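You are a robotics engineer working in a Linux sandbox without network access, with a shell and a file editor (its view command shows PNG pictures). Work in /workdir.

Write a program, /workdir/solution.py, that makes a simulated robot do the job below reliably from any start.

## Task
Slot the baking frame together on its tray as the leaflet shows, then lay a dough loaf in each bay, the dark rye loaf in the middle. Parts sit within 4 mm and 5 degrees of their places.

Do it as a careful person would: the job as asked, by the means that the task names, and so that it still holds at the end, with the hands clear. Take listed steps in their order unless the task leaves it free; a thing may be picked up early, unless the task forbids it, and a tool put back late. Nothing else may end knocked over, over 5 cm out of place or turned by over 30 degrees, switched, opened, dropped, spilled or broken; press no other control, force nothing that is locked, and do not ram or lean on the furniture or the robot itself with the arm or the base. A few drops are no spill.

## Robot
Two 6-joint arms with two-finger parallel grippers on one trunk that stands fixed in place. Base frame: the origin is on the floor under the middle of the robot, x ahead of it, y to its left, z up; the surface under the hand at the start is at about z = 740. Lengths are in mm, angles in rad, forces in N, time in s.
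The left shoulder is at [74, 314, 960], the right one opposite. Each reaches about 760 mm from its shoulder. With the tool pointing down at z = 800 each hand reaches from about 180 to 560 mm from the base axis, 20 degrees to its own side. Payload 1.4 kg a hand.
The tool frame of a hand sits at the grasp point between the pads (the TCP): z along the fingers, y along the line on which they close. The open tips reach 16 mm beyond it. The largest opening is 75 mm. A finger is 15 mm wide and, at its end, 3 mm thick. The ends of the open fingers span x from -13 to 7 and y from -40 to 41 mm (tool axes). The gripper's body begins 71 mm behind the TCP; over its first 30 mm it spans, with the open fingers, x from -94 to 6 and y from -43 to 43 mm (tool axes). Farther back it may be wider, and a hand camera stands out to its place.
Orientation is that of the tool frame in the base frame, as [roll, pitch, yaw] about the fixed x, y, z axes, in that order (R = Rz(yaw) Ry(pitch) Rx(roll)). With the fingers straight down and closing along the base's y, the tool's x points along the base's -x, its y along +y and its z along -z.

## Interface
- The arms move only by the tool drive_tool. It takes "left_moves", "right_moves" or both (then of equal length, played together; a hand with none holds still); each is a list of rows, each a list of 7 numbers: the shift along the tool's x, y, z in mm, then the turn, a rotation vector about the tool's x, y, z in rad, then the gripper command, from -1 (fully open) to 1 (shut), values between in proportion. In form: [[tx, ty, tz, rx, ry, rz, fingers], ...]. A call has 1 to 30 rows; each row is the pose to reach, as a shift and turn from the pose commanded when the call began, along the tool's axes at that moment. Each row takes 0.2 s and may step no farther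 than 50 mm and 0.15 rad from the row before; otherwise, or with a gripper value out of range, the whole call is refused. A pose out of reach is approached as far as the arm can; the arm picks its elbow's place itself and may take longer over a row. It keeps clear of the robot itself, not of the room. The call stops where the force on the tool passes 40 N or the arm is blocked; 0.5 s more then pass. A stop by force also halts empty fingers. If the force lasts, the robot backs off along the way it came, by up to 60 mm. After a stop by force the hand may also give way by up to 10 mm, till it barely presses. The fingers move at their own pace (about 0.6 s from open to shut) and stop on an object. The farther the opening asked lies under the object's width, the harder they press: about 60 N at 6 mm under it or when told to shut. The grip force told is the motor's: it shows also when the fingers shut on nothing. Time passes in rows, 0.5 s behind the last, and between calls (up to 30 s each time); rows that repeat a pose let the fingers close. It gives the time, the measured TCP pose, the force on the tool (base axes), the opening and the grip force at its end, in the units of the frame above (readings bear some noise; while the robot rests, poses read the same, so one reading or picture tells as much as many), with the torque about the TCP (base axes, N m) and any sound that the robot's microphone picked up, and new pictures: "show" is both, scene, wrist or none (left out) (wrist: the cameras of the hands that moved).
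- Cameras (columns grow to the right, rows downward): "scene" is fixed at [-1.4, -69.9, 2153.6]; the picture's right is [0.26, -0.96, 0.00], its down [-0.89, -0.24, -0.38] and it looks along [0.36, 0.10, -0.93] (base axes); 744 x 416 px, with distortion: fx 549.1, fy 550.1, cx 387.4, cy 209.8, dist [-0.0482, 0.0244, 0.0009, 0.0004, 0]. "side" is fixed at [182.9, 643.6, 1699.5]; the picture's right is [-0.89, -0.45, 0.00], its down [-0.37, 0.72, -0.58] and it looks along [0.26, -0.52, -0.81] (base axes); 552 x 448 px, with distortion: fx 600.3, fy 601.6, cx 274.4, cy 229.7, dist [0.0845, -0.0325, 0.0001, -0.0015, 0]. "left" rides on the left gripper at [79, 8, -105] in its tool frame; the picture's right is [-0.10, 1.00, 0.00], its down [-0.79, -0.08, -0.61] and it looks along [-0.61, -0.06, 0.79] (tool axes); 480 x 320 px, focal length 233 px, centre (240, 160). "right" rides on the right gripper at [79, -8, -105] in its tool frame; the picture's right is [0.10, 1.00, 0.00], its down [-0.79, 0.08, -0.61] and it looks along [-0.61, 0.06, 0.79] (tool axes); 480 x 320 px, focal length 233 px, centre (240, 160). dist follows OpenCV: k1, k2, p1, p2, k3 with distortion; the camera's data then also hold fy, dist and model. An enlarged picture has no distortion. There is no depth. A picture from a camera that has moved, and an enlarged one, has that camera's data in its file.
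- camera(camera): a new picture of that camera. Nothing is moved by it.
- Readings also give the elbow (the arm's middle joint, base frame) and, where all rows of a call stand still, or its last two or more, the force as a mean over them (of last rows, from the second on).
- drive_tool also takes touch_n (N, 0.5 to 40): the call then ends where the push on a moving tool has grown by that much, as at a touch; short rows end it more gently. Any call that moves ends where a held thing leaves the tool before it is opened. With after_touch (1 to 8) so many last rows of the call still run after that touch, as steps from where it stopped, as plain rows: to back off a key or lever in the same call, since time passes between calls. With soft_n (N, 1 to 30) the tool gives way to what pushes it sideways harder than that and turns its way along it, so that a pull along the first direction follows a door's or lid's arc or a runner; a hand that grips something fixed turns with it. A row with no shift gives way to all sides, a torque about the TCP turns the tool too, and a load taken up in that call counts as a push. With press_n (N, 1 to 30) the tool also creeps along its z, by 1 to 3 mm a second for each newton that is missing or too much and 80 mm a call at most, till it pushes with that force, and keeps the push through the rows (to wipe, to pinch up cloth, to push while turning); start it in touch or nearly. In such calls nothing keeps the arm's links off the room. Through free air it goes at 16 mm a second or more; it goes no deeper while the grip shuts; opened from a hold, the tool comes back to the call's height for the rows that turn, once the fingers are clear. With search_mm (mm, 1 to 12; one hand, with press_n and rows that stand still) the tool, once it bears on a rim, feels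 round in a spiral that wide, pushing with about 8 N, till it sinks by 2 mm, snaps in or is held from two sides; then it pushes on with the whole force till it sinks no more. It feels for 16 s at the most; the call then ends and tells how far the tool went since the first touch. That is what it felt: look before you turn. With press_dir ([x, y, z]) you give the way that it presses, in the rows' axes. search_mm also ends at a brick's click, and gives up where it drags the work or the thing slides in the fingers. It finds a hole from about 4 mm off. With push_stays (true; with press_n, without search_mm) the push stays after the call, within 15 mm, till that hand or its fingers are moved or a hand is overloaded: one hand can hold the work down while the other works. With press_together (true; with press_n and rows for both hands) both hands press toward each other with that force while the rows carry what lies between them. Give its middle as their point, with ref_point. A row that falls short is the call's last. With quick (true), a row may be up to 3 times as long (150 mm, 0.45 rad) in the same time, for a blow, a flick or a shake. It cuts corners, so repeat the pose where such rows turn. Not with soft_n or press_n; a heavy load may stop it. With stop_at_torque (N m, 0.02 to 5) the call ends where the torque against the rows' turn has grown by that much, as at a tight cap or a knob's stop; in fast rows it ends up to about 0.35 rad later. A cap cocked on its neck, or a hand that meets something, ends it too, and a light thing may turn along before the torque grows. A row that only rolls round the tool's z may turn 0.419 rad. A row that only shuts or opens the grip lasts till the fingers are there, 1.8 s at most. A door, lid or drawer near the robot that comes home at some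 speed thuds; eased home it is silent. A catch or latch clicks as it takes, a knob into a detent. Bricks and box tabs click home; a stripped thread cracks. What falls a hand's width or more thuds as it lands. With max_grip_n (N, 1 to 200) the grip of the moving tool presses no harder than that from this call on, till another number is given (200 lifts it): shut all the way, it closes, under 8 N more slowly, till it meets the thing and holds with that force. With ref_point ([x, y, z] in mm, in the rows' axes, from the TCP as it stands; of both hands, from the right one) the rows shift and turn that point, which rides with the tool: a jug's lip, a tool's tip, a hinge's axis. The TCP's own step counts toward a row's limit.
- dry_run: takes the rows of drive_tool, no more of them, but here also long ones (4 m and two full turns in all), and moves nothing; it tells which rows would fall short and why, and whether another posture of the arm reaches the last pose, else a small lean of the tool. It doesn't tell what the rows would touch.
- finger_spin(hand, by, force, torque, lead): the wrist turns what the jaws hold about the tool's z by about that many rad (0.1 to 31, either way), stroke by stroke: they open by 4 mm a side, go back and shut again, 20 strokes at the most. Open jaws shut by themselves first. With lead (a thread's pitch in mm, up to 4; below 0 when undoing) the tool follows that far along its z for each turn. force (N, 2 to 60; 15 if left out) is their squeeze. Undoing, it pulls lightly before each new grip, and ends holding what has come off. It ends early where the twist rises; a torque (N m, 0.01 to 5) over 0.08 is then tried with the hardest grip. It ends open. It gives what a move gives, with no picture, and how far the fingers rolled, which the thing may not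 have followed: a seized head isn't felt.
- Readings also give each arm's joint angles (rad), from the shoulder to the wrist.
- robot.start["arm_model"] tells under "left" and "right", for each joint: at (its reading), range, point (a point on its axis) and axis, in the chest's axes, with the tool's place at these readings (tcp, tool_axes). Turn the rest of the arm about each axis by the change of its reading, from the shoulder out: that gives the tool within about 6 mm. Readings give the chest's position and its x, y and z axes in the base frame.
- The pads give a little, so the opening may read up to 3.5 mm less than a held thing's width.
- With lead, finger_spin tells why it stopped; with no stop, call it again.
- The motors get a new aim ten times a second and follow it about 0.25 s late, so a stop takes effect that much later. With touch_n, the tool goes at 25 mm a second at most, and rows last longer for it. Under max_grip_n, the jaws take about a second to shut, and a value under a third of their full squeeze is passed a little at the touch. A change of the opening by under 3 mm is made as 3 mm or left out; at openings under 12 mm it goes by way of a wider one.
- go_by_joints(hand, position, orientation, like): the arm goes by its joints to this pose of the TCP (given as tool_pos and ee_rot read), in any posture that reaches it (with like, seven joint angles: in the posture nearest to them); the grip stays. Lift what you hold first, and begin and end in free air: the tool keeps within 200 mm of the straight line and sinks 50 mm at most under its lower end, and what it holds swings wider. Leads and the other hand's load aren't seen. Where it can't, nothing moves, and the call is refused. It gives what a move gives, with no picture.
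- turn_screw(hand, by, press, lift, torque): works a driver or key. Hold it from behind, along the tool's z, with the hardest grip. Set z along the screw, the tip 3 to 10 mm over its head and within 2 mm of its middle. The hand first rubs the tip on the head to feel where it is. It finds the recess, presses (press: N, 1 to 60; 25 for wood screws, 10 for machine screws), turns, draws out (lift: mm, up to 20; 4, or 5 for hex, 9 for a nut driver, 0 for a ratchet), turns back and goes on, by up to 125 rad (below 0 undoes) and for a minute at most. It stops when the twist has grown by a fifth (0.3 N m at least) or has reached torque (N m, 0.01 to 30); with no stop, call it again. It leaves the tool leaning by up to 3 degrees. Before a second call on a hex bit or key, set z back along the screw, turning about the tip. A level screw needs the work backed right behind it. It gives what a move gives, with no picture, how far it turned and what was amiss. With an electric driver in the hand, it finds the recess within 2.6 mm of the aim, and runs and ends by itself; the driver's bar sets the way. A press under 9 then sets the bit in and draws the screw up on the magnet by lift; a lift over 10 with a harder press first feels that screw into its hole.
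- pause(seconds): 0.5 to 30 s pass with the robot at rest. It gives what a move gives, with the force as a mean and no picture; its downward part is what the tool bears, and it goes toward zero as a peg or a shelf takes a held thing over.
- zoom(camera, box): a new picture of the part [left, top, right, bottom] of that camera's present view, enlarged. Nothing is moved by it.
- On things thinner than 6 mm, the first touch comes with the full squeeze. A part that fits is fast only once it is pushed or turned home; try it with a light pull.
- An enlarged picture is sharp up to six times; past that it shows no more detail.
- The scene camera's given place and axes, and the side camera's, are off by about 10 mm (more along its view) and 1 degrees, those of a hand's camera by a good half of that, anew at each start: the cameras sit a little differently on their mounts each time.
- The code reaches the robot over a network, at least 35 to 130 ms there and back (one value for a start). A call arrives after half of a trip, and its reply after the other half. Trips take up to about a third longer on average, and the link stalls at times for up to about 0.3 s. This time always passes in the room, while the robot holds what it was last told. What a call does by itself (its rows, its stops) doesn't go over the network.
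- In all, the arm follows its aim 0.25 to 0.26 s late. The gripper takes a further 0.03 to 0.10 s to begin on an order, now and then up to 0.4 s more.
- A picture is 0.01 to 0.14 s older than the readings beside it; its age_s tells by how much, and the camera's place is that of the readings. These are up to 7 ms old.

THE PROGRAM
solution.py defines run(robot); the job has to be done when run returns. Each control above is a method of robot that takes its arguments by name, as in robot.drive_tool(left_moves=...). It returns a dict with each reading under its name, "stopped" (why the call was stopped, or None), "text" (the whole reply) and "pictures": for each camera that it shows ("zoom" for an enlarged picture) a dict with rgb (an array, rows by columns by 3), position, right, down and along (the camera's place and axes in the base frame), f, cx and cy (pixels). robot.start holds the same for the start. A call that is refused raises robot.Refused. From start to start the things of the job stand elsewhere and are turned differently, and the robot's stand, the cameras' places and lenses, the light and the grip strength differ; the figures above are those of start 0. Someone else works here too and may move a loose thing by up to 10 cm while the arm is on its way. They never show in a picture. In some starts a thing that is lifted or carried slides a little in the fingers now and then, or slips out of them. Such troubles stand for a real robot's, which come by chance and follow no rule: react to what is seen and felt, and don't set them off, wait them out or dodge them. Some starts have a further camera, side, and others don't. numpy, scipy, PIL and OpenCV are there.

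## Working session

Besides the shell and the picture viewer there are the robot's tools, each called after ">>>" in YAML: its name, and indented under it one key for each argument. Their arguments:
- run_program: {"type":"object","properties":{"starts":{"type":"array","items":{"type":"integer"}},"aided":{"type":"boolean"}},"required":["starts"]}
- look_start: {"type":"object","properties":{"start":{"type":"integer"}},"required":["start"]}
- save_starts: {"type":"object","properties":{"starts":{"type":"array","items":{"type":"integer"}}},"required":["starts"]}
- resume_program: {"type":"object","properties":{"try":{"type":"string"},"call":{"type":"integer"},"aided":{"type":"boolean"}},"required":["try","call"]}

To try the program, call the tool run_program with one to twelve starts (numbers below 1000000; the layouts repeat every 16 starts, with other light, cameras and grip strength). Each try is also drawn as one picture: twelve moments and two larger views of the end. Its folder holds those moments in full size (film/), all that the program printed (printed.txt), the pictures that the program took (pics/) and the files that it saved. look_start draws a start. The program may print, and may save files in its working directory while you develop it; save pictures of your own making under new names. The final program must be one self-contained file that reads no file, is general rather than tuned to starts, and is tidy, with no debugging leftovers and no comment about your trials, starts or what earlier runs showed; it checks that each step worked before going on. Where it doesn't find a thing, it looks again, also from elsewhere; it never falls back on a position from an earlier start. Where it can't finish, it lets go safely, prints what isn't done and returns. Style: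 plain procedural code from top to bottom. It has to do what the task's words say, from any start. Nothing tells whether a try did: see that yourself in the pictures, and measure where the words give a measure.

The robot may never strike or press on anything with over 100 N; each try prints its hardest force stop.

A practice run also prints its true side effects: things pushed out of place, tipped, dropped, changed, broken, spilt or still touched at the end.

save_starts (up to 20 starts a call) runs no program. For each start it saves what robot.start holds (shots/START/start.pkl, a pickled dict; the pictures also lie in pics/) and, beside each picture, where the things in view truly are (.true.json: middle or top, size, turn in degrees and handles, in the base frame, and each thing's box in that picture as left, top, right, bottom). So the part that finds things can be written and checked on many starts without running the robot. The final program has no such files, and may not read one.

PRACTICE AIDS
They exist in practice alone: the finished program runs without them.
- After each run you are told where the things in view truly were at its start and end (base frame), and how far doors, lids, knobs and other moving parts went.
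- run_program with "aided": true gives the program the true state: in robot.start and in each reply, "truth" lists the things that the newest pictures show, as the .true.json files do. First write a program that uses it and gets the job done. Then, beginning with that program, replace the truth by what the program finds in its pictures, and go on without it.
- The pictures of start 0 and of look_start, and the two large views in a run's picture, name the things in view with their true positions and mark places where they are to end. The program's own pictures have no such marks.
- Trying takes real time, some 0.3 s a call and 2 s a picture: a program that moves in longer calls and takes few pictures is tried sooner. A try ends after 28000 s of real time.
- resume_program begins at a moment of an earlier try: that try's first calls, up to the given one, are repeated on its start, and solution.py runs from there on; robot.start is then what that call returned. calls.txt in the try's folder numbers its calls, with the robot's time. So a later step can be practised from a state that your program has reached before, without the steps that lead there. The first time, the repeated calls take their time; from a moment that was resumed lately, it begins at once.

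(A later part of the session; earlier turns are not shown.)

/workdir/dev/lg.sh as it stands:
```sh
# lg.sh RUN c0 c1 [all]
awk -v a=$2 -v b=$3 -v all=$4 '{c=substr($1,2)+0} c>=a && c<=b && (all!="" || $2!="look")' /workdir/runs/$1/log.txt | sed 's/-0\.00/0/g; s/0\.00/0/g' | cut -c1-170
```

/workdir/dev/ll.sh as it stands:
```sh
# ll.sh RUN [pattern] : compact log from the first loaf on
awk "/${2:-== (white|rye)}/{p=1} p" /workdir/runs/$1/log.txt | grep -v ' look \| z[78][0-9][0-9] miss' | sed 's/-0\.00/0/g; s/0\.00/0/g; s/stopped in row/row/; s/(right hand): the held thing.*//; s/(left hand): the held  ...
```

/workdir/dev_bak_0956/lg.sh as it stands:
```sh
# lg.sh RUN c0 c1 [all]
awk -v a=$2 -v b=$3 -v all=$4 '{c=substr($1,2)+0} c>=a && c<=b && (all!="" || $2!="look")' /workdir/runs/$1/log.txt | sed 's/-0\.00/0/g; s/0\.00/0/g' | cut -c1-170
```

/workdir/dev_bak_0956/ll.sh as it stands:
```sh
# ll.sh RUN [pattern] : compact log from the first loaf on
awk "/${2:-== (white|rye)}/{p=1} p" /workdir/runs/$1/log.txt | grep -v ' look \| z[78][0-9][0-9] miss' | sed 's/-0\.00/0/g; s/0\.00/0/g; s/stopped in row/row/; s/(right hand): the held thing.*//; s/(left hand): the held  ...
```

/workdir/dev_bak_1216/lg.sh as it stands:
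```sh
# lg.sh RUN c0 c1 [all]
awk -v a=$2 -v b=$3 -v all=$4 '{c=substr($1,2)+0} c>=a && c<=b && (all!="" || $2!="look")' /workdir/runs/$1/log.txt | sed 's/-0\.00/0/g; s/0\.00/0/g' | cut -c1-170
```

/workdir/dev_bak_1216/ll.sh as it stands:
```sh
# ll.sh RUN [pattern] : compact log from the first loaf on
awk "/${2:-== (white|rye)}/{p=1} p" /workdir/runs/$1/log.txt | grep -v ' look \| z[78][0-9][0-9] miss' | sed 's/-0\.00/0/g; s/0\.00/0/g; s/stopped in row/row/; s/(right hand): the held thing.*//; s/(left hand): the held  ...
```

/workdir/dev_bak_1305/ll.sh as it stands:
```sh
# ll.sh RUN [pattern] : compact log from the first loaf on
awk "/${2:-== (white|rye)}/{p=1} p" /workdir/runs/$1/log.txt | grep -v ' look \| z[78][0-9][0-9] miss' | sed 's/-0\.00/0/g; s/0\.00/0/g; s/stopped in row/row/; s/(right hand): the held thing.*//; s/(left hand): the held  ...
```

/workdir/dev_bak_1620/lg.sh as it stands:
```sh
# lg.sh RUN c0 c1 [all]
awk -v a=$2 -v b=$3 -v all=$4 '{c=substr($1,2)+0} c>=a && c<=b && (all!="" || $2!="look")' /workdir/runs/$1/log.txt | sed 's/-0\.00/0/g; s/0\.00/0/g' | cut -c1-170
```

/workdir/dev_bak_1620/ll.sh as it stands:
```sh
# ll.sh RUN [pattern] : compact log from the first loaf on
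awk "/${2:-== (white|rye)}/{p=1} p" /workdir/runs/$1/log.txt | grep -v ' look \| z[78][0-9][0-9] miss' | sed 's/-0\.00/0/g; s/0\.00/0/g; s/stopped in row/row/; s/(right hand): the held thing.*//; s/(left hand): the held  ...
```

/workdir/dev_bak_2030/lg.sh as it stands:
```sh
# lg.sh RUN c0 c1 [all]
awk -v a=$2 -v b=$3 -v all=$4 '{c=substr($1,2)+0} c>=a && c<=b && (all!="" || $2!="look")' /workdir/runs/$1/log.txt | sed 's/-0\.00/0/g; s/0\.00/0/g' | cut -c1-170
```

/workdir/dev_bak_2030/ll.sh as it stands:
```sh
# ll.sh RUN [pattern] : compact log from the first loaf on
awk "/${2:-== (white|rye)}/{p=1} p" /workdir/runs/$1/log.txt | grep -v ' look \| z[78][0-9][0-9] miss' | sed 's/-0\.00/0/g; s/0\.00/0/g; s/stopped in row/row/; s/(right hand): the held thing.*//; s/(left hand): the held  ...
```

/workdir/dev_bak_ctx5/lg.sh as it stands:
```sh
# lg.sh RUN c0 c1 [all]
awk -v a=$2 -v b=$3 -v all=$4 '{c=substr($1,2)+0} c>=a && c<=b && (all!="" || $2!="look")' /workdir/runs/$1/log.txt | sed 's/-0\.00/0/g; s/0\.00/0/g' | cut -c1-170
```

>>> run_program:
  starts: [300,301,302,303,304,306,310,313,315,305,307,308]
  aided: true

```text
start 300: the program ran to its end; ended at 1111 s after 394 calls; force stops 0; side effects: none; picture: runs/073_start300/film.png
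truly, at the start (base frame, mm): frame baking tray middle [478.0, -84.0, 748.0], turned -97.0 degrees; long frame side middle [646.0, -115.0, 767.0], turned -95.0 degrees; long frame side middle [690.0, -92.0, 767.0], turned -90.0 degrees; frame cross board middle [544.0, 129.0, 767.0], turned -2.0 degrees; frame cross board middle [565.0, 177.0, 767.0], turned 2.0 degrees; frame cross board middle [604.0, 248.0, 767.0], turned -5.0 degrees; frame cross board middle [513.0, 339.0, 767.0], turned 25.0 degrees; rye dough loaf middle [392.0, -478.0, 765.0], turned -80.0 degrees; white dough loaf middle [456.0, -342.0, 771.0], turned -77.0 degrees; white dough loaf middle [694.0, -362.0, 767.0], turned -107.0 degrees; floured loaf board middle [541.0, -398.0, 746.0], turned -84.0 degrees
truly, at the end (base frame, mm): frame baking tray middle [478.0, -84.0, 748.0], turned -97.0 degrees; long frame side middle [693.0, -113.0, 756.0], turned -86.0 degrees; long frame side middle [725.0, -91.0, 746.0], turned -86.0 degrees; frame cross board middle [544.0, 129.0, 767.0], turned -2.0 degrees; frame cross board middle [565.0, 177.0, 767.0], turned 2.0 degrees; frame cross board middle [604.0, 248.0, 767.0], turned -5.0 degrees; frame cross board middle [513.0, 339.0, 767.0], turned 25.0 degrees; rye dough loaf middle [392.0, -478.0, 765.0], turned -80.0 degrees; white dough loaf middle [456.0, -342.0, 771.0], turned -77.0 degrees; white dough loaf middle [694.0, -362.0, 767.0], turned -107.0 degrees
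Not in place: the long side -64 mm from the tray's middle; the long side +64 mm from the tray's middle; the cross board -132 mm from the tray's middle; the cross board -44 mm from the tray's middle; the cross board +44 mm from the tray's middle; the cross board +132 mm from the tray's middle; the white loaf +88 mm from the tray's middle; the rye loaf +0 mm from the tray's middle; the white loaf -88 mm from the tray's middle.
calls 394 real 1311

start 301: the program ran to its end; ended at 829 s after 515 calls; force stops 0; side effects: none; picture: runs/073_start301/film.png
truly, at the start (base frame, mm): frame baking tray middle [314.0, -106.0, 748.0], turned -87.0 degrees; long frame side middle [473.0, -71.0, 767.0], turned -97.0 degrees; long frame side middle [580.0, -114.0, 767.0], turned -80.0 degrees; frame cross board middle [348.0, 122.0, 767.0], turned -9.0 degrees; frame cross board middle [401.0, 187.0, 767.0], turned -7.0 degrees; frame cross board middle [436.0, 245.0, 767.0], turned -1.0 degrees; frame cross board middle [364.0, 318.0, 767.0], turned -19.0 degrees; rye dough loaf middle [259.0, -450.0, 766.0], turned -11.0 degrees; white dough loaf middle [222.0, -350.0, 759.0], turned -87.0 degrees; white dough loaf middle [526.0, -433.0, 771.0], turned 142.0 degrees; floured loaf board middle [435.0, -460.0, 746.0], turned -109.0 degrees
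truly, at the end (base frame, mm): frame baking tray middle [314.0, -106.0, 748.0], turned -87.0 degrees; long frame side middle [377.0, -102.0, 771.0], turned -87.0 degrees; long frame side middle [251.0, -108.0, 771.0], turned -87.0 degrees; frame cross board middle [321.0, -237.0, 771.0], turned 3.0 degrees; frame cross board middle [312.0, -61.0, 771.0], turned 3.0 degrees; frame cross board middle [316.0, -149.0, 771.0], turned 3.0 degrees; frame cross board middle [307.0, 27.0, 771.0], turned 3.0 degrees; rye dough loaf middle [314.0, -105.0, 763.0], turned 3.0 degrees; white dough loaf middle [319.0, -193.0, 763.0], turned -177.0 degrees; white dough loaf middle [309.0, -17.0, 763.0], turned -177.0 degrees; floured loaf board middle [435.0, -460.0, 746.0], turned -109.0 degrees
The frame is together and the loaves are in their bays.
calls 515 real 969

start 302: the program ran to its end; ended at 888 s after 536 calls; force stops 0; side effects: none; picture: runs/073_start302/film.png
truly, at the start (base frame, mm): frame baking tray middle [424.0, 68.0, 748.0], turned -81.0 degrees; long frame side middle [594.0, 77.0, 767.0], turned -93.0 degrees; long frame side middle [671.0, 54.0, 767.0], turned -81.0 degrees; frame cross board middle [577.0, 282.0, 767.0], turned 1.0 degrees; frame cross board middle [543.0, 340.0, 767.0], turned -8.0 degrees; frame cross board middle [463.0, 397.0, 767.0], turned -1.0 degrees; frame cross board middle [518.0, 471.0, 767.0], turned 10.0 degrees; rye dough loaf middle [369.0, -354.0, 771.0], turned 107.0 degrees; white dough loaf middle [454.0, -293.0, 771.0], turned -96.0 degrees; white dough loaf middle [615.0, -287.0, 766.0], turned -131.0 degrees; floured loaf board middle [454.0, -293.0, 746.0], turned -91.0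 degrees
truly, at the end (base frame, mm): frame baking tray middle [424.0, 68.0, 748.0], turned -81.0 degrees; long frame side middle [488.0, 77.0, 771.0], turned -82.0 degrees; long frame side middle [362.0, 59.0, 771.0], turned -82.0 degrees; frame cross board middle [406.0, 199.0, 771.0], turned 8.0 degrees; frame cross board middle [419.0, 111.0, 772.0], turned 8.0 degrees; frame cross board middle [431.0, 25.0, 772.0], turned 8.0 degrees; frame cross board middle [444.0, -63.0, 771.0], turned 8.0 degrees; rye dough loaf middle [425.0, 68.0, 763.0], turned -171.0 degrees; white dough loaf middle [411.0, 155.0, 763.0], turned -172.0 degrees; white dough loaf middle [437.0, -19.0, 763.0], turned -172.0 degrees; floured loaf board middle [454.0, -293.0, 746.0], turned -91.0 degrees
The frame is together and the loaves are in their bays.
calls 536 real 946

start 303: the program ran to its end; ended at 780 s after 495 calls; force stops 0; side effects: none; picture: runs/073_start303/film.png
truly, at the start (base frame, mm): frame baking tray middle [430.0, -109.0, 748.0], turned 73.0 degrees; long frame side middle [597.0, -112.0, 767.0], turned -90.0 degrees; long frame side middle [649.0, -72.0, 767.0], turned -94.0 degrees; frame cross board middle [508.0, 132.0, 767.0], turned 3.0 degrees; frame cross board middle [495.0, 188.0, 767.0], turned -9.0 degrees; frame cross board middle [511.0, 250.0, 767.0], turned -7.0 degrees; frame cross board middle [512.0, 322.0, 767.0], turned 7.0 degrees; rye dough loaf middle [314.0, -384.0, 759.0], turned -92.0 degrees; white dough loaf middle [577.0, -395.0, 771.0], turned 114.0 degrees; white dough loaf middle [691.0, -371.0, 759.0], turned 166.0 degrees; floured loaf board middle [508.0, -417.0, 746.0], turned -82.0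 degrees
truly, at the end (base frame, mm): frame baking tray middle [430.0, -109.0, 748.0], turned 73.0 degrees; long frame side middle [492.0, -126.0, 771.0], turned -107.0 degrees; long frame side middle [371.0, -89.0, 771.0], turned -107.0 degrees; frame cross board middle [393.0, -234.0, 771.0], turned -17.0 degrees; frame cross board middle [419.0, -150.0, 771.0], turned -17.0 degrees; frame cross board middle [444.0, -66.0, 771.0], turned -17.0 degrees; frame cross board middle [470.0, 18.0, 771.0], turned -17.0 degrees; rye dough loaf middle [430.0, -108.0, 763.0], turned -17.0 degrees; white dough loaf middle [456.0, -23.0, 763.0], turned 163.0 degrees; white dough loaf middle [405.0, -192.0, 763.0], turned 162.0 degrees; floured loaf board middle [508.0, -417.0, 746.0], turned -82.0 degrees
The frame is together and the loaves are in their bays.
calls 495 real 882

start 304: the program ran to its end; ended at 904 s after 559 calls; force stops 0; side effects: none; picture: runs/073_start304/film.png
truly, at the start (base frame, mm): frame baking tray middle [451.0, 9.0, 748.0], turned -95.0 degrees; long frame side middle [605.0, 34.0, 767.0], turned -92.0 degrees; long frame side middle [651.0, 73.0, 767.0], turned -88.0 degrees; frame cross board middle [465.0, 236.0, 767.0], turned 2.0 degrees; frame cross board middle [426.0, 304.0, 767.0], turned 0.0 degrees; frame cross board middle [476.0, 346.0, 767.0], turned 4.0 degrees; frame cross board middle [486.0, 422.0, 767.0], turned 18.0 degrees; rye dough loaf middle [386.0, -242.0, 771.0], turned -83.0 degrees; white dough loaf middle [543.0, -290.0, 771.0], turned 139.0 degrees; white dough loaf middle [703.0, -278.0, 759.0], turned 150.0 degrees; floured loaf board middle [515.0, -283.0, 746.0],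 turned -86.0 degrees
truly, at the end (base frame, mm): frame baking tray middle [451.0, 9.0, 748.0], turned -95.0 degrees; long frame side middle [515.0, 3.0, 771.0], turned -96.0 degrees; long frame side middle [389.0, 15.0, 771.0], turned -96.0 degrees; frame cross board middle [448.0, -35.0, 772.0], turned -6.0 degrees; frame cross board middle [439.0, -122.0, 772.0], turned -6.0 degrees; frame cross board middle [465.0, 140.0, 771.0], turned -6.0 degrees; frame cross board middle [457.0, 52.0, 771.0], turned -6.0 degrees; rye dough loaf middle [449.0, 7.0, 763.0], turned -5.0 degrees; white dough loaf middle [460.0, 96.0, 763.0], turned 175.0 degrees; white dough loaf middle [443.0, -78.0, 763.0], turned 173.0 degrees
The frame is together and the loaves are in their bays.
calls 559 real 977

start 306: the program ran to its end; ended at 945 s after 607 calls; force stops 0; side effects: none; picture: runs/073_start306/film.png
truly, at the start (base frame, mm): frame baking tray middle [434.0, 7.0, 748.0], turned -87.0 degrees; long frame side middle [586.0, -40.0, 767.0], turned -96.0 degrees; long frame side middle [665.0, -44.0, 767.0], turned -77.0 degrees; frame cross board middle [525.0, 231.0, 767.0], turned -11.0 degrees; frame cross board middle [493.0, 283.0, 767.0], turned 6.0 degrees; frame cross board middle [489.0, 346.0, 767.0], turned -7.0 degrees; frame cross board middle [490.0, 427.0, 767.0], turned -22.0 degrees; rye dough loaf middle [411.0, -289.0, 771.0], turned 58.0 degrees; white dough loaf middle [531.0, -311.0, 771.0], turned -92.0 degrees; white dough loaf middle [712.0, -313.0, 759.0], turned 133.0 degrees; floured loaf board middle [531.0, -311.0, 746.0], turned -87.0 degrees
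truly, at the end (base frame, mm): frame baking tray middle [434.0, 7.0, 748.0], turned -87.0 degrees; long frame side middle [498.0, 9.0, 771.0], turned -87.0 degrees; long frame side middle [371.0, 3.0, 771.0], turned -87.0 degrees; frame cross board middle [429.0, 138.0, 772.0], turned 3.0 degrees; frame cross board middle [437.0, -37.0, 771.0], turned 3.0 degrees; frame cross board middle [441.0, -125.0, 771.0], turned 3.0 degrees; frame cross board middle [432.0, 50.0, 771.0], turned 3.0 degrees; rye dough loaf middle [432.0, 6.0, 763.0], turned 3.0 degrees; white dough loaf middle [429.0, 93.0, 763.0], turned -177.0 degrees; white dough loaf middle [437.0, -81.0, 763.0], turned -177.0 degrees
The frame is together and the loaves are in their bays.
calls 607 real 987

start 310: the program ran to its end; ended at 1426 s after 855 calls; force stops 0; side effects: none; picture: runs/073_start310/film.png
truly, at the start (base frame, mm): frame baking tray middle [464.0, -71.0, 748.0], turned -90.0 degrees; long frame side middle [609.0, -122.0, 767.0], turned -92.0 degrees; long frame side middle [647.0, -77.0, 767.0], turned -91.0 degrees; frame cross board middle [428.0, 139.0, 767.0], turned 1.0 degrees; frame cross board middle [537.0, 195.0, 767.0], turned 1.0 degrees; frame cross board middle [544.0, 252.0, 767.0], turned 5.0 degrees; frame cross board middle [533.0, 313.0, 767.0], turned 13.0 degrees; rye dough loaf middle [354.0, -498.0, 771.0], turned 105.0 degrees; white dough loaf middle [469.0, -428.0, 771.0], turned -77.0 degrees; white dough loaf middle [635.0, -387.0, 759.0], turned -76.0 degrees; floured loaf board middle [469.0, -428.0, 746.0], turned -72.0 degrees
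truly, at the end (base frame, mm): frame baking tray middle [465.0, -71.0, 748.0], turned -90.0 degrees; long frame side middle [402.0, -72.0, 771.0], turned -90.0 degrees; long frame side middle [529.0, -72.0, 771.0], turned -90.0 degrees; frame cross board middle [467.0, -204.0, 771.0], turned 0.0 degrees; frame cross board middle [465.0, 60.0, 771.0], turned 0.0 degrees; frame cross board middle [466.0, -28.0, 771.0], turned 0.0 degrees; frame cross board middle [466.0, -116.0, 772.0], turned 0.0 degrees; rye dough loaf middle [464.0, -73.0, 763.0], turned -180.0 degrees; white dough loaf middle [464.0, 15.0, 763.0], turned 1.0 degrees; white dough loaf middle [464.0, -160.0, 763.0], turned 1.0 degrees; floured loaf board middle [468.0, -428.0, 746.0], turned -72.0 degrees
The frame is together and the loaves are in their bays.
calls 855 real 1428

start 313: the program ran to its end; ended at 887 s after 573 calls; force stops 0; side effects: none; picture: runs/073_start313/film.png
truly, at the start (base frame, mm): frame baking tray middle [492.0, 57.0, 748.0], turned -101.0 degrees; long frame side middle [659.0, 72.0, 767.0], turned -90.0 degrees; long frame side middle [704.0, 71.0, 767.0], turned -92.0 degrees; frame cross board middle [480.0, 270.0, 767.0], turned 0.0 degrees; frame cross board middle [557.0, 330.0, 767.0], turned -13.0 degrees; frame cross board middle [550.0, 382.0, 767.0], turned 3.0 degrees; frame cross board middle [469.0, 433.0, 767.0], turned 9.0 degrees; rye dough loaf middle [433.0, -232.0, 771.0], turned -126.0 degrees; white dough loaf middle [661.0, -195.0, 771.0], turned 7.0 degrees; white dough loaf middle [680.0, -320.0, 771.0], turned 17.0 degrees; floured loaf board middle [559.0, -260.0, 746.0], turned -98.0 degrees
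truly, at the end (base frame, mm): frame baking tray middle [492.0, 57.0, 748.0], turned -101.0 degrees; long frame side middle [554.0, 43.0, 771.0], turned -101.0 degrees; long frame side middle [430.0, 67.0, 771.0], turned -101.0 degrees; frame cross board middle [484.0, 12.0, 772.0], turned -11.0 degrees; frame cross board middle [467.0, -74.0, 772.0], turned -11.0 degrees; frame cross board middle [517.0, 185.0, 771.0], turned -11.0 degrees; frame cross board middle [501.0, 99.0, 771.0], turned -11.0 degrees; rye dough loaf middle [492.0, 56.0, 763.0], turned 169.0 degrees; white dough loaf middle [509.0, 141.0, 763.0], turned -11.0 degrees; white dough loaf middle [475.0, -30.0, 763.0], turned -10.0 degrees
The frame is together and the loaves are in their bays.
calls 573 real 962

start 315: the program ran to its end; ended at 832 s after 508 calls; force stops 0; side effects: none; picture: runs/073_start315/film.png
truly, at the start (base frame, mm): frame baking tray middle [307.0, -78.0, 748.0], turned -93.0 degrees; long frame side middle [473.0, -95.0, 767.0], turned -81.0 degrees; long frame side middle [543.0, -48.0, 767.0], turned -89.0 degrees; frame cross board middle [305.0, 168.0, 767.0], turned 15.0 degrees; frame cross board middle [365.0, 230.0, 767.0], turned -9.0 degrees; frame cross board middle [341.0, 297.0, 767.0], turned -2.0 degrees; frame cross board middle [279.0, 385.0, 767.0], turned 37.0 degrees; rye dough loaf middle [161.0, -447.0, 759.0], turned 2.0 degrees; white dough loaf middle [309.0, -290.0, 766.0], turned -174.0 degrees; white dough loaf middle [447.0, -437.0, 771.0], turned 55.0 degrees; floured loaf board middle [343.0, -388.0, 746.0], turned -83.0 degrees
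truly, at the end (base frame, mm): frame baking tray middle [307.0, -78.0, 748.0], turned -93.0 degrees; long frame side middle [371.0, -83.0, 771.0], turned -93.0 degrees; long frame side middle [244.0, -75.0, 771.0], turned -93.0 degrees; frame cross board middle [300.0, -211.0, 771.0], turned -3.0 degrees; frame cross board middle [310.0, -35.0, 772.0], turned -3.0 degrees; frame cross board middle [305.0, -122.0, 772.0], turned -3.0 degrees; frame cross board middle [316.0, 53.0, 771.0], turned -3.0 degrees; rye dough loaf middle [308.0, -79.0, 763.0], turned -3.0 degrees; white dough loaf middle [314.0, 9.0, 763.0], turned 178.0 degrees; white dough loaf middle [303.0, -166.0, 763.0], turned -5.0 degrees; floured loaf board middle [343.0, -388.0, 746.0], turned -83.0 degrees
The frame is together and the loaves are in their bays.
calls 508 real 896

start 305: the program ran to its end; ended at 725 s after 448 calls; force stops 0; side effects: none; picture: runs/073_start305/film.png
truly, at the start (base frame, mm): frame baking tray middle [383.0, -108.0, 748.0], turned 87.0 degrees; long frame side middle [520.0, -115.0, 767.0], turned -93.0 degrees; long frame side middle [574.0, -4.0, 767.0], turned -92.0 degrees; frame cross board middle [338.0, 110.0, 767.0], turned -3.0 degrees; frame cross board middle [522.0, 191.0, 767.0], turned 3.0 degrees; frame cross board middle [405.0, 241.0, 767.0], turned -4.0 degrees; frame cross board middle [452.0, 332.0, 767.0], turned 26.0 degrees; rye dough loaf middle [285.0, -390.0, 765.0], turned 112.0 degrees; white dough loaf middle [482.0, -369.0, 771.0], turned -120.0 degrees; white dough loaf middle [626.0, -378.0, 765.0], turned 159.0 degrees; floured loaf board middle [454.0, -412.0, 746.0], turned -82.0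 degrees; baking frame leaflet middle [766.0, -18.0, 873.0], turned -101.0 degrees
truly, at the end (base frame, mm): frame baking tray middle [383.0, -108.0, 748.0], turned 87.0 degrees; long frame side middle [447.0, -111.0, 771.0], turned -93.0 degrees; long frame side middle [320.0, -105.0, 771.0], turned -93.0 degrees; frame cross board middle [376.0, -239.0, 772.0], turned -3.0 degrees; frame cross board middle [386.0, -64.0, 771.0], turned -3.0 degrees; frame cross board middle [382.0, -152.0, 771.0], turned -3.0 degrees; frame cross board middle [392.0, 24.0, 771.0], turned -3.0 degrees; rye dough loaf middle [384.0, -109.0, 763.0], turned 175.0 degrees; white dough loaf middle [388.0, -21.0, 763.0], turned 176.0 degrees; white dough loaf middle [378.0, -197.0, 763.0], turned 177.0 degrees; floured loaf board middle [454.0, -412.0, 746.0], turned -82.0 degrees
The frame is together and the loaves are in their bays.
calls 448 real 796

start 307: the program ran to its end; ended at 879 s after 556 calls; force stops 0; side effects: none; picture: runs/073_start307/film.png
truly, at the start (base frame, mm): frame baking tray middle [378.0, -137.0, 748.0], turned -82.0 degrees; long frame side middle [543.0, -104.0, 767.0], turned -87.0 degrees; long frame side middle [610.0, -64.0, 767.0], turned -82.0 degrees; frame cross board middle [481.0, 87.0, 767.0], turned 6.0 degrees; frame cross board middle [409.0, 145.0, 767.0], turned 4.0 degrees; frame cross board middle [413.0, 195.0, 767.0], turned 5.0 degrees; frame cross board middle [522.0, 265.0, 767.0], turned -22.0 degrees; rye dough loaf middle [297.0, -505.0, 767.0], turned 124.0 degrees; white dough loaf middle [416.0, -407.0, 771.0], turned 71.0 degrees; white dough loaf middle [594.0, -387.0, 768.0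], turned -34.0 degrees; floured loaf board middle [446.0, -435.0, 746.0], turned -84.0 degrees
truly, at the end (base frame, mm): frame baking tray middle [379.0, -137.0, 748.0], turned -82.0 degrees; long frame side middle [442.0, -127.0, 771.0], turned -82.0 degrees; long frame side middle [316.0, -145.0, 771.0], turned -82.0 degrees; frame cross board middle [397.0, -267.0, 771.0], turned 8.0 degrees; frame cross board middle [385.0, -180.0, 772.0], turned 8.0 degrees; frame cross board middle [372.0, -93.0, 771.0], turned 8.0 degrees; frame cross board middle [360.0, -5.0, 771.0], turned 8.0 degrees; rye dough loaf middle [378.0, -135.0, 763.0], turned -172.0 degrees; white dough loaf middle [366.0, -50.0, 763.0], turned 9.0 degrees; white dough loaf middle [391.0, -224.0, 763.0], turned 8.0 degrees; floured loaf board middle [446.0, -435.0, 746.0], turned -84.0 degrees
The frame is together and the loaves are in their bays.
calls 556 real 963

start 308: the program ran to its end; ended at 653 s after 387 calls; force stops 0; side effects: frame loaf1 broken; picture: runs/073_start308/film.png
truly, at the start (base frame, mm): frame baking tray middle [310.0, -40.0, 748.0], turned 86.0 degrees; long frame side middle [450.0, 12.0, 767.0], turned -92.0 degrees; long frame side middle [488.0, 128.0, 767.0], turned -89.0 degrees; frame cross board middle [250.0, 223.0, 767.0], turned 7.0 degrees; frame cross board middle [350.0, 295.0, 767.0], turned 0.0 degrees; frame cross board middle [372.0, 331.0, 767.0], turned 2.0 degrees; frame cross board middle [419.0, 402.0, 767.0], turned -20.0 degrees; rye dough loaf middle [249.0, -459.0, 766.0], turned 13.0 degrees; white dough loaf middle [354.0, -340.0, 771.0], turned -85.0 degrees; white dough loaf middle [466.0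, -346.0, 771.0], turned 139.0 degrees; floured loaf board middle [354.0, -340.0, 746.0], turned -80.0 degrees; baking frame leaflet middle [640.0, 24.0, 873.0], turned -87.0 degrees
truly, at the end (base frame, mm): frame baking tray middle [310.0, -40.0, 748.0], turned 86.0 degrees; long frame side middle [372.0, -44.0, 771.0], turned -94.0 degrees; long frame side middle [245.0, -35.0, 771.0], turned -94.0 degrees; frame cross board middle [299.0, -171.0, 772.0], turned -4.0 degrees; frame cross board middle [305.0, -84.0, 772.0], turned -4.0 degrees; frame cross board middle [312.0, 4.0, 771.0], turned -4.0 degrees; frame cross board middle [318.0, 92.0, 771.0], turned -4.0 degrees; rye dough loaf middle [311.0, -39.0, 763.0], turned -7.0 degrees; white dough loaf middle [303.0, -127.0, 763.0], turned -4.0 degrees; white dough loaf middle [316.0, 48.0, 763.0], turned 175.0 degrees; floured loaf board middle [354.0, -340.0, 746.0], turned -80.0 degrees
The frame is together and the loaves are in their bays.
calls 387 real 741
```

```bash
cd /workdir; sh dev/ll.sh 073_start308 '== (white|rye)' 700; grep -n "shut\|tighten\|regrip\|SOUND\|STOP" runs/073_start308/log.txt
```

```text
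c276   white 88 R0(u3 t-0); gm 0.5; shut 42 w43.8 f5.4; in hand [0.2 -0.1 0.1 | 0 -1.4 0.7] w43.8 f6.1; left at [0.4 -0.6 0 | 0 0 -0.1];
c307   rye 0 R0(u3 t-0); gm 1.3; shut 42 w45.1 f3.5; in hand [0 0.1 1.8 | -0 -1.1 0.0] w45.1 f3.6; left at [-1.2 -0.8 0 | 0 0 -0.7];
c337   white -88 R0(u3 t-0); gm 1.0; STOPPED row 6; shut 42 w42.6 f3.5; in hand [-0.3 0 0.7 | -0 0.4 0.1] w42.6 f3.7; left at [-1.5 1.2 -0 | 0 0 -1.2]; before l(-0.1 0.6 -0.0) l(0.3 1.3 -0.0) c(0.7 0.7 -0.1) c(1.2 -0.1 -0.1) c(0.9 -0.4 -0.2) c(1.1 -0.3 -0.2) w(0.5 -0.5 -1.2) r(-1.4 -1 -2.3) w(-1.5 0.; inspect l(-0.2 0.7 -0.0) l(0 1.1 -0.0) c(0.5 0.9 -0.0) c(1.5 -0.2 -0.1) c(1.3 0.3 -0.1) c(1.3 0 -0.3) w(0.4 -0.2 -1.2) r(-1.6 -0.7 -2.2) w(-0 -0.2 -0; FINAL l(-0.2 0.7 -0.0) l(0 1.1 -0.0) c(0.5 0.9 -0.0) c(1.5 -0.2 -0.1) c(1.3 0.3 -0.1) c(1.3 0 -0.3) w(0.4 -0.2 -1.2) r(-1.6 -0.7 -2.2) w(-0 -0.2 -0.9;

125:c286 shut 42.0 w43.8 f5.4
139:c316 shut 42.0 w45.1 f3.5
153:c346 STOPPED stopped in row 6 (right hand): the held thing left the tool; the commanded 
154:c346 shut 42.0 w42.6 f3.5
```

```bash
cd /workdir && sh dev/lg.sh 073_start300 0 140 1 | head -120
```

```text
c6 found tray 0.98 0.95 (498.1 -112.3 740.0) yaw 83.02 tilt -0.0 -0.0
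c6 found long 0.73 0.95 (667.8 -145.0 740.0) yaw 84.92 tilt 0.0 0.0
c6 found long 0.64 0.82 (711.5 -122.4 740.0) yaw 89.86 tilt 0.0 0.0
c6 found cross 0.82 0.89 (536.9 309.6 740.0) yaw 24.06 tilt 0.0 0.0
c6 found cross 0.81 0.89 (566.0 100.0 740.0) yaw 177.14 tilt 0.0 0.0
c6 found cross 0.79 0.89 (587.6 148.1 740.0) yaw 1.36 tilt 0.0 0.0
c6 found cross 0.76 0.92 (626.7 217.6 740.0) yaw 174.55 tilt 0.0 0.0
c8 found rye 0.90 0.84 (399.5 -499.5 747.0) yaw 100.18 tilt 0.5 -2.9
c8 found white 1.30 0.83 (465.4 -367.0 746.4) yaw 101.52 tilt 0.1 1.5
c8 found white 1.13 0.82 (700.5 -391.5 745.7) yaw 78.91 tilt 1.8 2.9
c8   look 25/25 62/66 481/490 26/26 t:0.96 l:0.94 l:0.91 c:0.92 c:0.91 c:0.90 c:0.92 r:0.84 w:0.83 w:0.82
c12   look 384/432 l d[-21.2 -5.4 6.3 | -1.55 1.81 1.19]
c14   look 335/347 l d[-2.5 -1.6 1.3 | 0.22 0.07 0.10]
c16   look 459/487 l d[1.5 -2.3 0.2 | -0.14 0.37 0.12]
c18   look 326/347 l d[4.0 1.7 0.7 | -0.42 0.60 0.31]
c21   look 317/317 296/326 322/339 l d[-0.1 0.0 -0.1 | -0.01 -0.07 0.06] t:0.96
c26   look 161/249 r d[-2.1 -28.8 1.6 | -0.50 3.00 0.51]
c28   look 359/370 r d[1.0 -2.1 -1.4 | -0.21 0.19 -0.04]
c30   look 267/299 r d[3.0 2.9 0.8 | -0.18 0.34 -0.52]
c32   look 367/415 r d[4.4 -2.8 5.2 | 0.64 0.96 -0.70]
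c35   look 390/391 348/378 371/391 r d[0.2 0.2 0.1 | 0.02 0.03 -0.03] t:0.97
c35 == long -63.5 R7(u20 t24 l-18)
c39   look 407/414 287/461 292/327 r d[-1.1 1.9 0.3 | -0.43 -0.13 -0.08] l:0.97
c41   look 301/341 r d[0.4 0.1 0.0 | 0.02 0.09 0.07]
c44   look 287/346 r d[0.7 -0.4 -0.4 | 0.08 -0.01 0.03]
c48 grip miss 1.7
c49 ease out [-11.95   1.14  -0.  ]
c51 STOPPED stopped in row 7 (right hand): the held thing left the tool; the commanded 
c51 DROPPED width 0.0
c52 SEARCH
c62   look 0/0 l d[0.0 0.0 0.0 | 0 0 0]
c64   look 114/117 l d[-8.7 -0.6 -5.7 | 0.64 -0.45 -0.31]
c66   look 69/69 l d[-2.3 -1.1 -0.7 | 0.12 -0.39 0.18]
c68   look 263/268 l d[-0.8 -0.4 -0.5 | 0.08 -0.24 -0.09]
c70   look 325/381 l d[1.6 0.2 0.7 | 0 0.29 -0.07]
c72   look 284/293 l d[0.9 -0.9 1.2 | 0.10 0.11 0.15]
c74   look 347/375 l d[-0.7 -0.1 -0.6 | 0.04 -0.15 0.01]
c76   look 0/0 l d[0.0 0.0 0.0 | 0 0 0]
c79   look 15/26 r d[-1.0 0.7 -1.6 | -0.19 -0.09 0.10]
c81   look 88/98 r d[-1.9 1.0 -0.5 | -0.52 -0.48 0.14]
c83   look 66/72 r d[0.0 0.2 0.5 | -0.12 0.11 -0.02]
c85   look 155/197 r d[1.7 0.1 0.3 | 0.12 0.30 -0.14]
c87   look 214/255 r d[-0.4 -1.2 0.6 | 0.31 0.07 0.13]
c89   look 134/171 r d[-0.3 0.3 -0.2 | 0.02 -0.06 -0.04]
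c91   look 328/376 r d[-0.3 -0.3 -0.0 | 0.05 -0.27 -0.01]
c93   look 57/74 r d[0.1 0.0 0.3 | 0.05 0.04 -0.02]
c100   look 0/0 l d[0.0 0.0 0.0 | 0 0 0]
c102   look 119/121 l d[-0.4 0.8 0.3 | -0.09 0.03 -0.10]
c104   look 71/71 l d[-0.4 -0.2 -0.0 | 0.01 -0.07 0.03]
c106   look 263/267 l d[-0.0 -0.1 -0.6 | 0.04 -0.08 0.01]
c108   look 324/377 l d[0.7 -0.0 0.5 | 0.05 0.19 -0.06]
c110   look 286/294 l d[0.2 -0.5 0.6 | 0.01 0.01 0.04]
c112   look 344/374 l d[-0.6 0.1 -0.6 | 0 -0.15 -0.09]
c114   look 0/0 l d[0.0 0.0 0.0 | 0 0 0]
c117   look 15/24 r d[-0.2 -0.0 -0.1 | -0.03 -0.02 0.02]
c119   look 87/96 r d[-0.9 0.3 -0.5 | -0.19 -0.20 0.12]
c121   look 66/68 r d[0.5 0.3 0.8 | -0.13 0.18 -0.01]
c123   look 163/204 r d[0.6 0.2 0.0 | 0.07 0.18 -0.09]
c125   look 215/252 r d[-0.1 -0.4 -0.1 | 0.23 0.06 -0.07]
c127   look 131/170 r d[-0.0 0.5 -0.2 | -0.03 -0.02 0.01]
c129   look 322/377 r d[-0.3 -0.6 -0.1 | 0.07 -0.27 0.18]
c131   look 59/73 r d[0.1 -0.1 0.3 | 0.06 0.02 -0.02]
c131 == long -63.5 R10(u20 t16 l-36)
c136   look 93/204 227/269 118/196 r d[0.3 -1.0 0.2 | -0.01 -0.05 -0.09] l:0.74
c138   look 137/210 r d[0.5 1.0 0.1 | -0.03 -0.09 -0.10]
```

```bash
cd /workdir && sh dev/lg.sh 073_start308 335 360 1; grep -E "^(34[0-9]|28[4-7]|31[5-7]) " runs/073_start308/calls.txt | cut -c1-330; grep -n "def set_fingers" -B2 -A22 dev/p4.py; grep -n "def drive" -A32 dev/p4.py
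```

```text
c337   look 535/601 315/334 528/584 r d[0.9 1.0 -0.7 | -0.02 0.01 -0.14] r:0.88
c337 left at [-1.2 -0.8 0.0 | 0 0 -0.75]
c337 == white -88.0 R0(u3 t-0)
c341   look 68/69 43/46 48/48 r d[-0.0 -0.9 0.1 | 0.03 0 0.01] w:0.92
c343   look 53/53 r d[0.1 -0.2 0.2 | 0.01 0.01 0.01]
c345   look 54/62 r d[-0.2 0.0 -0.1 | -0.01 0.02 0]
c345 grip miss 1.0
c346 STOPPED stopped in row 6 (right hand): the held thing left the tool; the commanded 
c346 shut 42.0 w42.6 f3.5
c352   look 682/774 211/224 473/511 r d[-1.3 -0.4 -0.2 | -0.09 -0.04 0.29] w:0.91
c352 in hand [-0.3 0.0 0.7 | -0.01 0.41 0.16] w42.6 f3.7
c356   look 675/758 212/230 444/503 r d[0.1 -0.6 0.2 | -0.01 0.11 0.07]
c356 z799 miss 0.6 [0.2 0.1 1.3 | -0.20 0.19 -0.15]
c360   look 660/741 219/237 363/398 r d[-0.1 0.2 -0.1 | -0.05 0.05 -0.02]
c360 z757 miss 0.2 [0.0 -0.1 -0.3 | -0.11 -0.03 -0.02]
284 472.8 s drive_tool
285 472.9 s camera
286 476.4 s drive_tool
287 480.1 s drive_tool
315 524.7 s camera
316 528.1 s drive_tool
317 532.0 s drive_tool
340 568.7 s zoom
341 568.9 s camera
342 572.0 s drive_tool
343 572.1 s camera
344 575.2 s drive_tool
345 575.3 s camera
346 579.6 s drive_tool
347 583.3 s drive_tool
348 584.2 s go_by_joints
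349 589.1 s drive_tool
250-
251-
252:def set_fingers(world, arm, *openings, **options):
253-    """Takes the fingers through these openings with the arm at rest."""
254-    moves = []
255-    for before, opening in zip((arm["width"],) + openings, openings):
256-        moves += [tool_row(np.zeros(6), opening)] * min(7, 3 + int(abs(opening - before) / 8))
257-    arm["opening"] = openings[-1]
258-    drive(world, arm, moves, **options)
259-
260-
261-def park(world, arm):
262-    """Takes the arm aside, out of the other arm's way and of the fixed cameras' view."""
263-    side = SIDE[arm["hand"]]
264-    pose = tool_pose(170, side * 540, TABLE + 230, side * 40 * DEG)
265-    if miss(arm, pose) > 40:
266-        travel(world, arm, pose)
41:def drive(world, arm, moves, **options):
42-    """One call of drive_tool. Tells whether it ran to its end; if not, both arms forget their commands."""
43-    reply = world["robot"].drive_tool(**{arm["hand"] + "_moves": moves}, **options)
44-    take_readings(arm, reply)
45-    if reply["stopped"]: SAY("STOPPED " + reply["stopped"][:75])  #DEV
46-    if "out of reach" in reply["text"]: SAY("SHORT " + reply["text"].split("out of reach")[1][36:].split("\n")[0])  #DEV
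47-    trailing = abs(arm["command"] - arm["angles"]).max()
48-    if not reply["stopped"] and "out of reach" not in reply["text"] and trailing < 0.12:
49-        return True
50-    for halted in world["arms"]:
51-        take_readings(halted, reply)
52-        halted.update(command=halted["angles"], anchored=False)
53-    return False
54-
55-
56-def tool_row(step, opening):
57-    return [*map(float, step), float(1 - 2 * opening / OPEN)]
58-
59-
60-def send(world, arm, commands):
61-    """Drives through a list of joint commands. Tells whether the arm went through all of them."""
62-    rows = [arm["command"]]
63-    for command in commands:
64-        step = step_between(links(arm, rows[-1])[0], links(arm, command)[0])
65-        count = 1 + int(max(np.linalg.norm(step[:3]) / 40, np.linalg.norm(step[3:]) / 0.12))
66-        rows += list(np.linspace(rows[-1], command, count + 1)[1:])
67-    for first in range(1, len(rows), 30):
68-        origin, batch = links(arm, arm["command"])[0], rows[first:first + 30]
69-        steps = [step_between(origin, links(arm, command)[0]) for command in batch]
70-        arm["command"] = batch[-1]
71-        if not drive(world, arm, [tool_row(step, arm["opening"]) for step in steps]):
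72-            return False
73-    return True
```

```bash
cd /workdir && sh dev/lg.sh 073_start300 131 400 | head -70; grep -E "^(4[4-9]|5[0-2]) " runs/073_start300/calls.txt | cut -c1-260
```

```text
c131 == long -63.5 R10(u20 t16 l-36)
c143 SEARCH
c149 lost long 0.45 163/424
c149 found long 0.75 0.89 (683.2 -141.8 745.5) yaw 92.59 tilt -0.8 57.2
c193 examined long 915/980 (681.7 -141.8 743.0) yaw 93.22 tilt 0.3 51.7
c198 found long 0.45 0.95 (708.9 -120.0 746.4) yaw 92.75 tilt -0.2 57.3
c208 examined long 431/465 (709.6 -120.3 745.2) yaw 93.20 tilt 0.4 57.3
c208 == stand up long right8 span 18 (340.0 0.0 859.0) yaw 135.00 tilt 0.0 40.5
c212 SEARCH
c218 == stand up long right19 span 18 (340.0 90.0 859.0) yaw 180 tilt 0.0 40.5
c226 SEARCH
c232 == stand up long right27 span 18 (340.0 90.0 859.0) yaw 180 tilt 0.0 40.5
c240 SEARCH
c246 == stand up long right34 span 18 (340.0 90.0 859.0) yaw 180 tilt 0.0 40.5
c254 SEARCH
c260 == stand up long right40 span 18 (340.0 90.0 859.0) yaw 180 tilt 0.0 40.5
c268 SEARCH
c274 == stand up long right45 span 18 (340.0 90.0 859.0) yaw 180 tilt 0.0 40.5
c282 SEARCH
c288 == stand up long right52 span 18 (340.0 90.0 859.0) yaw 180 tilt 0.0 40.5
c296 SEARCH
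c302 == stand up long right57 span 18 (340.0 90.0 859.0) yaw 180 tilt 0.0 40.5
c310 SEARCH
c316 == stand up long right64 span 18 (340.0 90.0 859.0) yaw 180 tilt 0.0 40.5
c324 SEARCH
c330 == stand up long right69 span 18 (340.0 90.0 859.0) yaw 180 tilt 0.0 40.5
c338 SEARCH
c344 == stand up long right75 span 18 (340.0 90.0 859.0) yaw 180 tilt 0.0 40.5
c352 SEARCH
c358 == stand up long right80 span 18 (340.0 90.0 859.0) yaw 180 tilt 0.0 40.5
c366 SEARCH
c372 == long -63.5 R12(u-20 t-16 l36)
c377 SEARCH
c383 lost long 0.51 190/424
c383 found long 0.54 0.87 (680.9 -142.2 748.6) yaw 93.07 tilt 0.1 57.3
c393 examined long 899/952 (680.9 -141.6 743.0) yaw 93.20 tilt 0.3 52.0
c394 FINAL l(inf inf inf) l(inf inf inf) c(inf inf inf) c(inf inf inf) c(inf inf inf) c(inf inf inf) w(inf inf inf) r(inf inf inf) w(inf inf inf)
44 101.3 s camera
45 103.0 s drive_tool
46 104.3 s drive_tool
47 105.7 s drive_tool
48 107.1 s drive_tool
49 109.2 s drive_tool
50 111.6 s drive_tool
51 114.1 s drive_tool
52 115.5 s drive_tool
```

```bash
cd /workdir && for d in runs/05[6-9]_* runs/06[01]_*; do echo "## $d"; head -c 900 $d/printed.txt; echo; done 2>/dev/null | cut -c1-400 | head -90
```

```text
## runs/056_start1018
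41.2 10.0
41.2 9.9 , -2.57, 3.16]
right_ft_torque: [0.08, 0.1, 0.06]
right_grip_width: 41.2
right_grip_force: 9.9
right_joint angles: [-0.421, 0.963, 0.0, 1.251, 0.929, 1.545, 0.946]
right_elbow: [275.9, -397.0, 1111.1]
chest position: [-0.1, -0.0, 959.9]
chest axes: [[1.0, 0.0, 0.0], [0.0, 1.0, 0.0], [0.0, 0.0, 1.0]]

## runs/057_start1018
37.7 12.4
37.7 12.3

## runs/058_start1018
45.8/3.7/3.4 43.0/6.7/3.4 43.0/6.9/3.4 43.4/6.2/3.6 45.8/3.5/3.2 41.2/9.4/3.9 43.1/6.1/3.4 43.0/6.0/3.4 43.0/6.1/3.4 43.0/6.2/3.4 43.0/6.1/3.4 43.0/6.8/3.6 43.0/6.6/3.6 43.0/6.5/3.4 43.0/6.1/3.5 43.0/6.1/3.4 43.0/6.4/3.4 43.0/6.3/3.4 43.0/6.3/3.6 43.0/6.3/3.4 43.0/6.4/3.6 43.0/6.1/3.6 43.0/6.3/3.4 43.0/6.2/3.5 43.0/6.7/3.6 43.0/6.1/3.6 43.6/5.5/3.6 43.0/6.7/3.4 43.0/6.9/3.4 43.0/5.8/3.4 43.0/6.5/3
## runs/059_start1018
A5 42.5 45.8/3.7/3.0 43.0/6.1/3.2 43.0/6.6/3.3 43.0/7.1/3.6 43.4/6.4/3.0 45.8/4.0/3.0 43.7/6.2/3.2 43.0/7.7/3.3
A200 42.5 42.6/8.1/2.0! 43.2/7.3/2.2 42.6/7.9/2.0! 43.2/6.9/2.2 42.7/8.1/2.0! 43.2/6.7/2.2 42.7/7.6/2.0! 42.5/8.1/2.0!
A5 41.0 43.6/6.3/3.0 43.7/6.4/2.8 43.1/6.7/3.3 43.4/6.2/3.0 45.8/3.8/3.0 43.0/7.2/3.5 43.4/6.1/3.0 45.8/2.8/2.8
B 43.5 43.2/0.1/3.2!>37.9/7.9/2.2 42.6/2.1/3.0>38.3/7.4/1.2 43.7/1.4/2.6>42.2/2.6/1.2 43.0/1.9/2.8>39.6/5.2/1.6 42.2/2.1/2.8>38.2/7.3/1.4 42.8/2.5/2.8>39.7/5.2/1.6 42.4/2.7/2.7>38.6/6.7/1.5 42.4/3.5/3.0>38.3/7.2/1.2 43.1/1.6/2.8>39.4/5.7/1.7 43.0/2.2/3.0>38.9/6.5/1.4 43.4/1.3/2.7!>40.1/4.3/1.2 42.7/2.0/2.8>38.0/8.6/1.7 43.4/1.0/2.7!>38.5/7.7/1.7 42.2/3.0/3.0>38.4/7.5/1.2 43.0/2.0/3.0>38.4/7.6/1.7 
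## runs/060_start1018
stopped in row 6 (right hand): the held thing left the tool; the commanded pose is now the measured one
47 (62, 55, 50) 46.4/3.3 +44.3/5.0  46.7/3.1!>46.7/3.1>46.7/2.8  46.6/2.8 +44.4/5.1  46.8/3.0!>46.8/3.4>46.8/2.8  46.7/2.2! +44.4/3.9  46.3/2.0!>46.3/2.4>46.3/2.8  47.5/1.5 +43.8/2.8!
45 (62, 55, 50) 45.0/1.3! +41.8/3.8!  45.0/1.6!>44.8/0.0>44.8/0.1  44.8/0.1 +41.8/0.0  44.8/0.0>44.8/0.1>44.8/0.0  44.8/0.1 +41.8/0.0  44.8/0.1>44.8/0.1>44.8/0.2  44.8/0.0 +41.8/0.0
44 (62, 55, 48) 43.8/0.1  43.8/0.1>43.8/0.0>43.8/0.0  43.8/0.0  43.8/0.0>43.8/0.0>43.8/0.0  44.2/0.0  44.2/0.1>44.2/0.2>44.2/0.0  44.2/0.1
44 () 44.2/0.0  44.2/0.0>44.2/0.1>44.2/0.0  44.2/0.0  44.2/0.0>44.2/0.0>44.2/0.0  44.2/0.2  44.2/0.0>44.2/0.2>44.2/0.0  44.2/0.1
43.5 (60, 52, 47) 43.1/0.0  43.1/0.1>43.1/0.0>43.1/0.0  43.0/0.0  43.0/0.1>43.0/0.0>43.0/0.0  43.0/0.0  43.0/0.2>43.0/0.1>43.0/0.1  43.0/0.1
43 (62, 55, 50, 46.5)
## runs/061_start1018
46 43 44 43 43 46 43 43 44 44 43 44 43 43 46 44 46 43 43 43.1/6.6(3.7s)>43.1/7.1>43.1/7.0 43 44 46 43 44 43 43 46 43.0/7.2(3.7s)>43.0/6.9>43.0/7.5 43 43.0/7.4(3.7s)>43.1/7.7>43.1/7.6 43 46 44 43 43 46 44 43 44 46 43 46 43 43 46 43 43.1/7.1(3.7s)>43.1/7.8>43.1/7.4 44 46 46 44 46 46 43 43 43 47 45 46 47 44 44 46 43.6/7.0(3.7s)>43.6/7.0>43.6/6.8 46 46 43.1/7.8(3.9s)>43.1/7.7>43.1/7.7 44 46 46.2/3.7(3
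43.2/6.3 43.2/6.6 43.2/5.7
43.9/4.9 43.9/5.3 43.9/5.0
43.7/5.8 43.7/5.4 43.7/5.4
43.6/5.7 43.6/5.9 43.6/5.5
```

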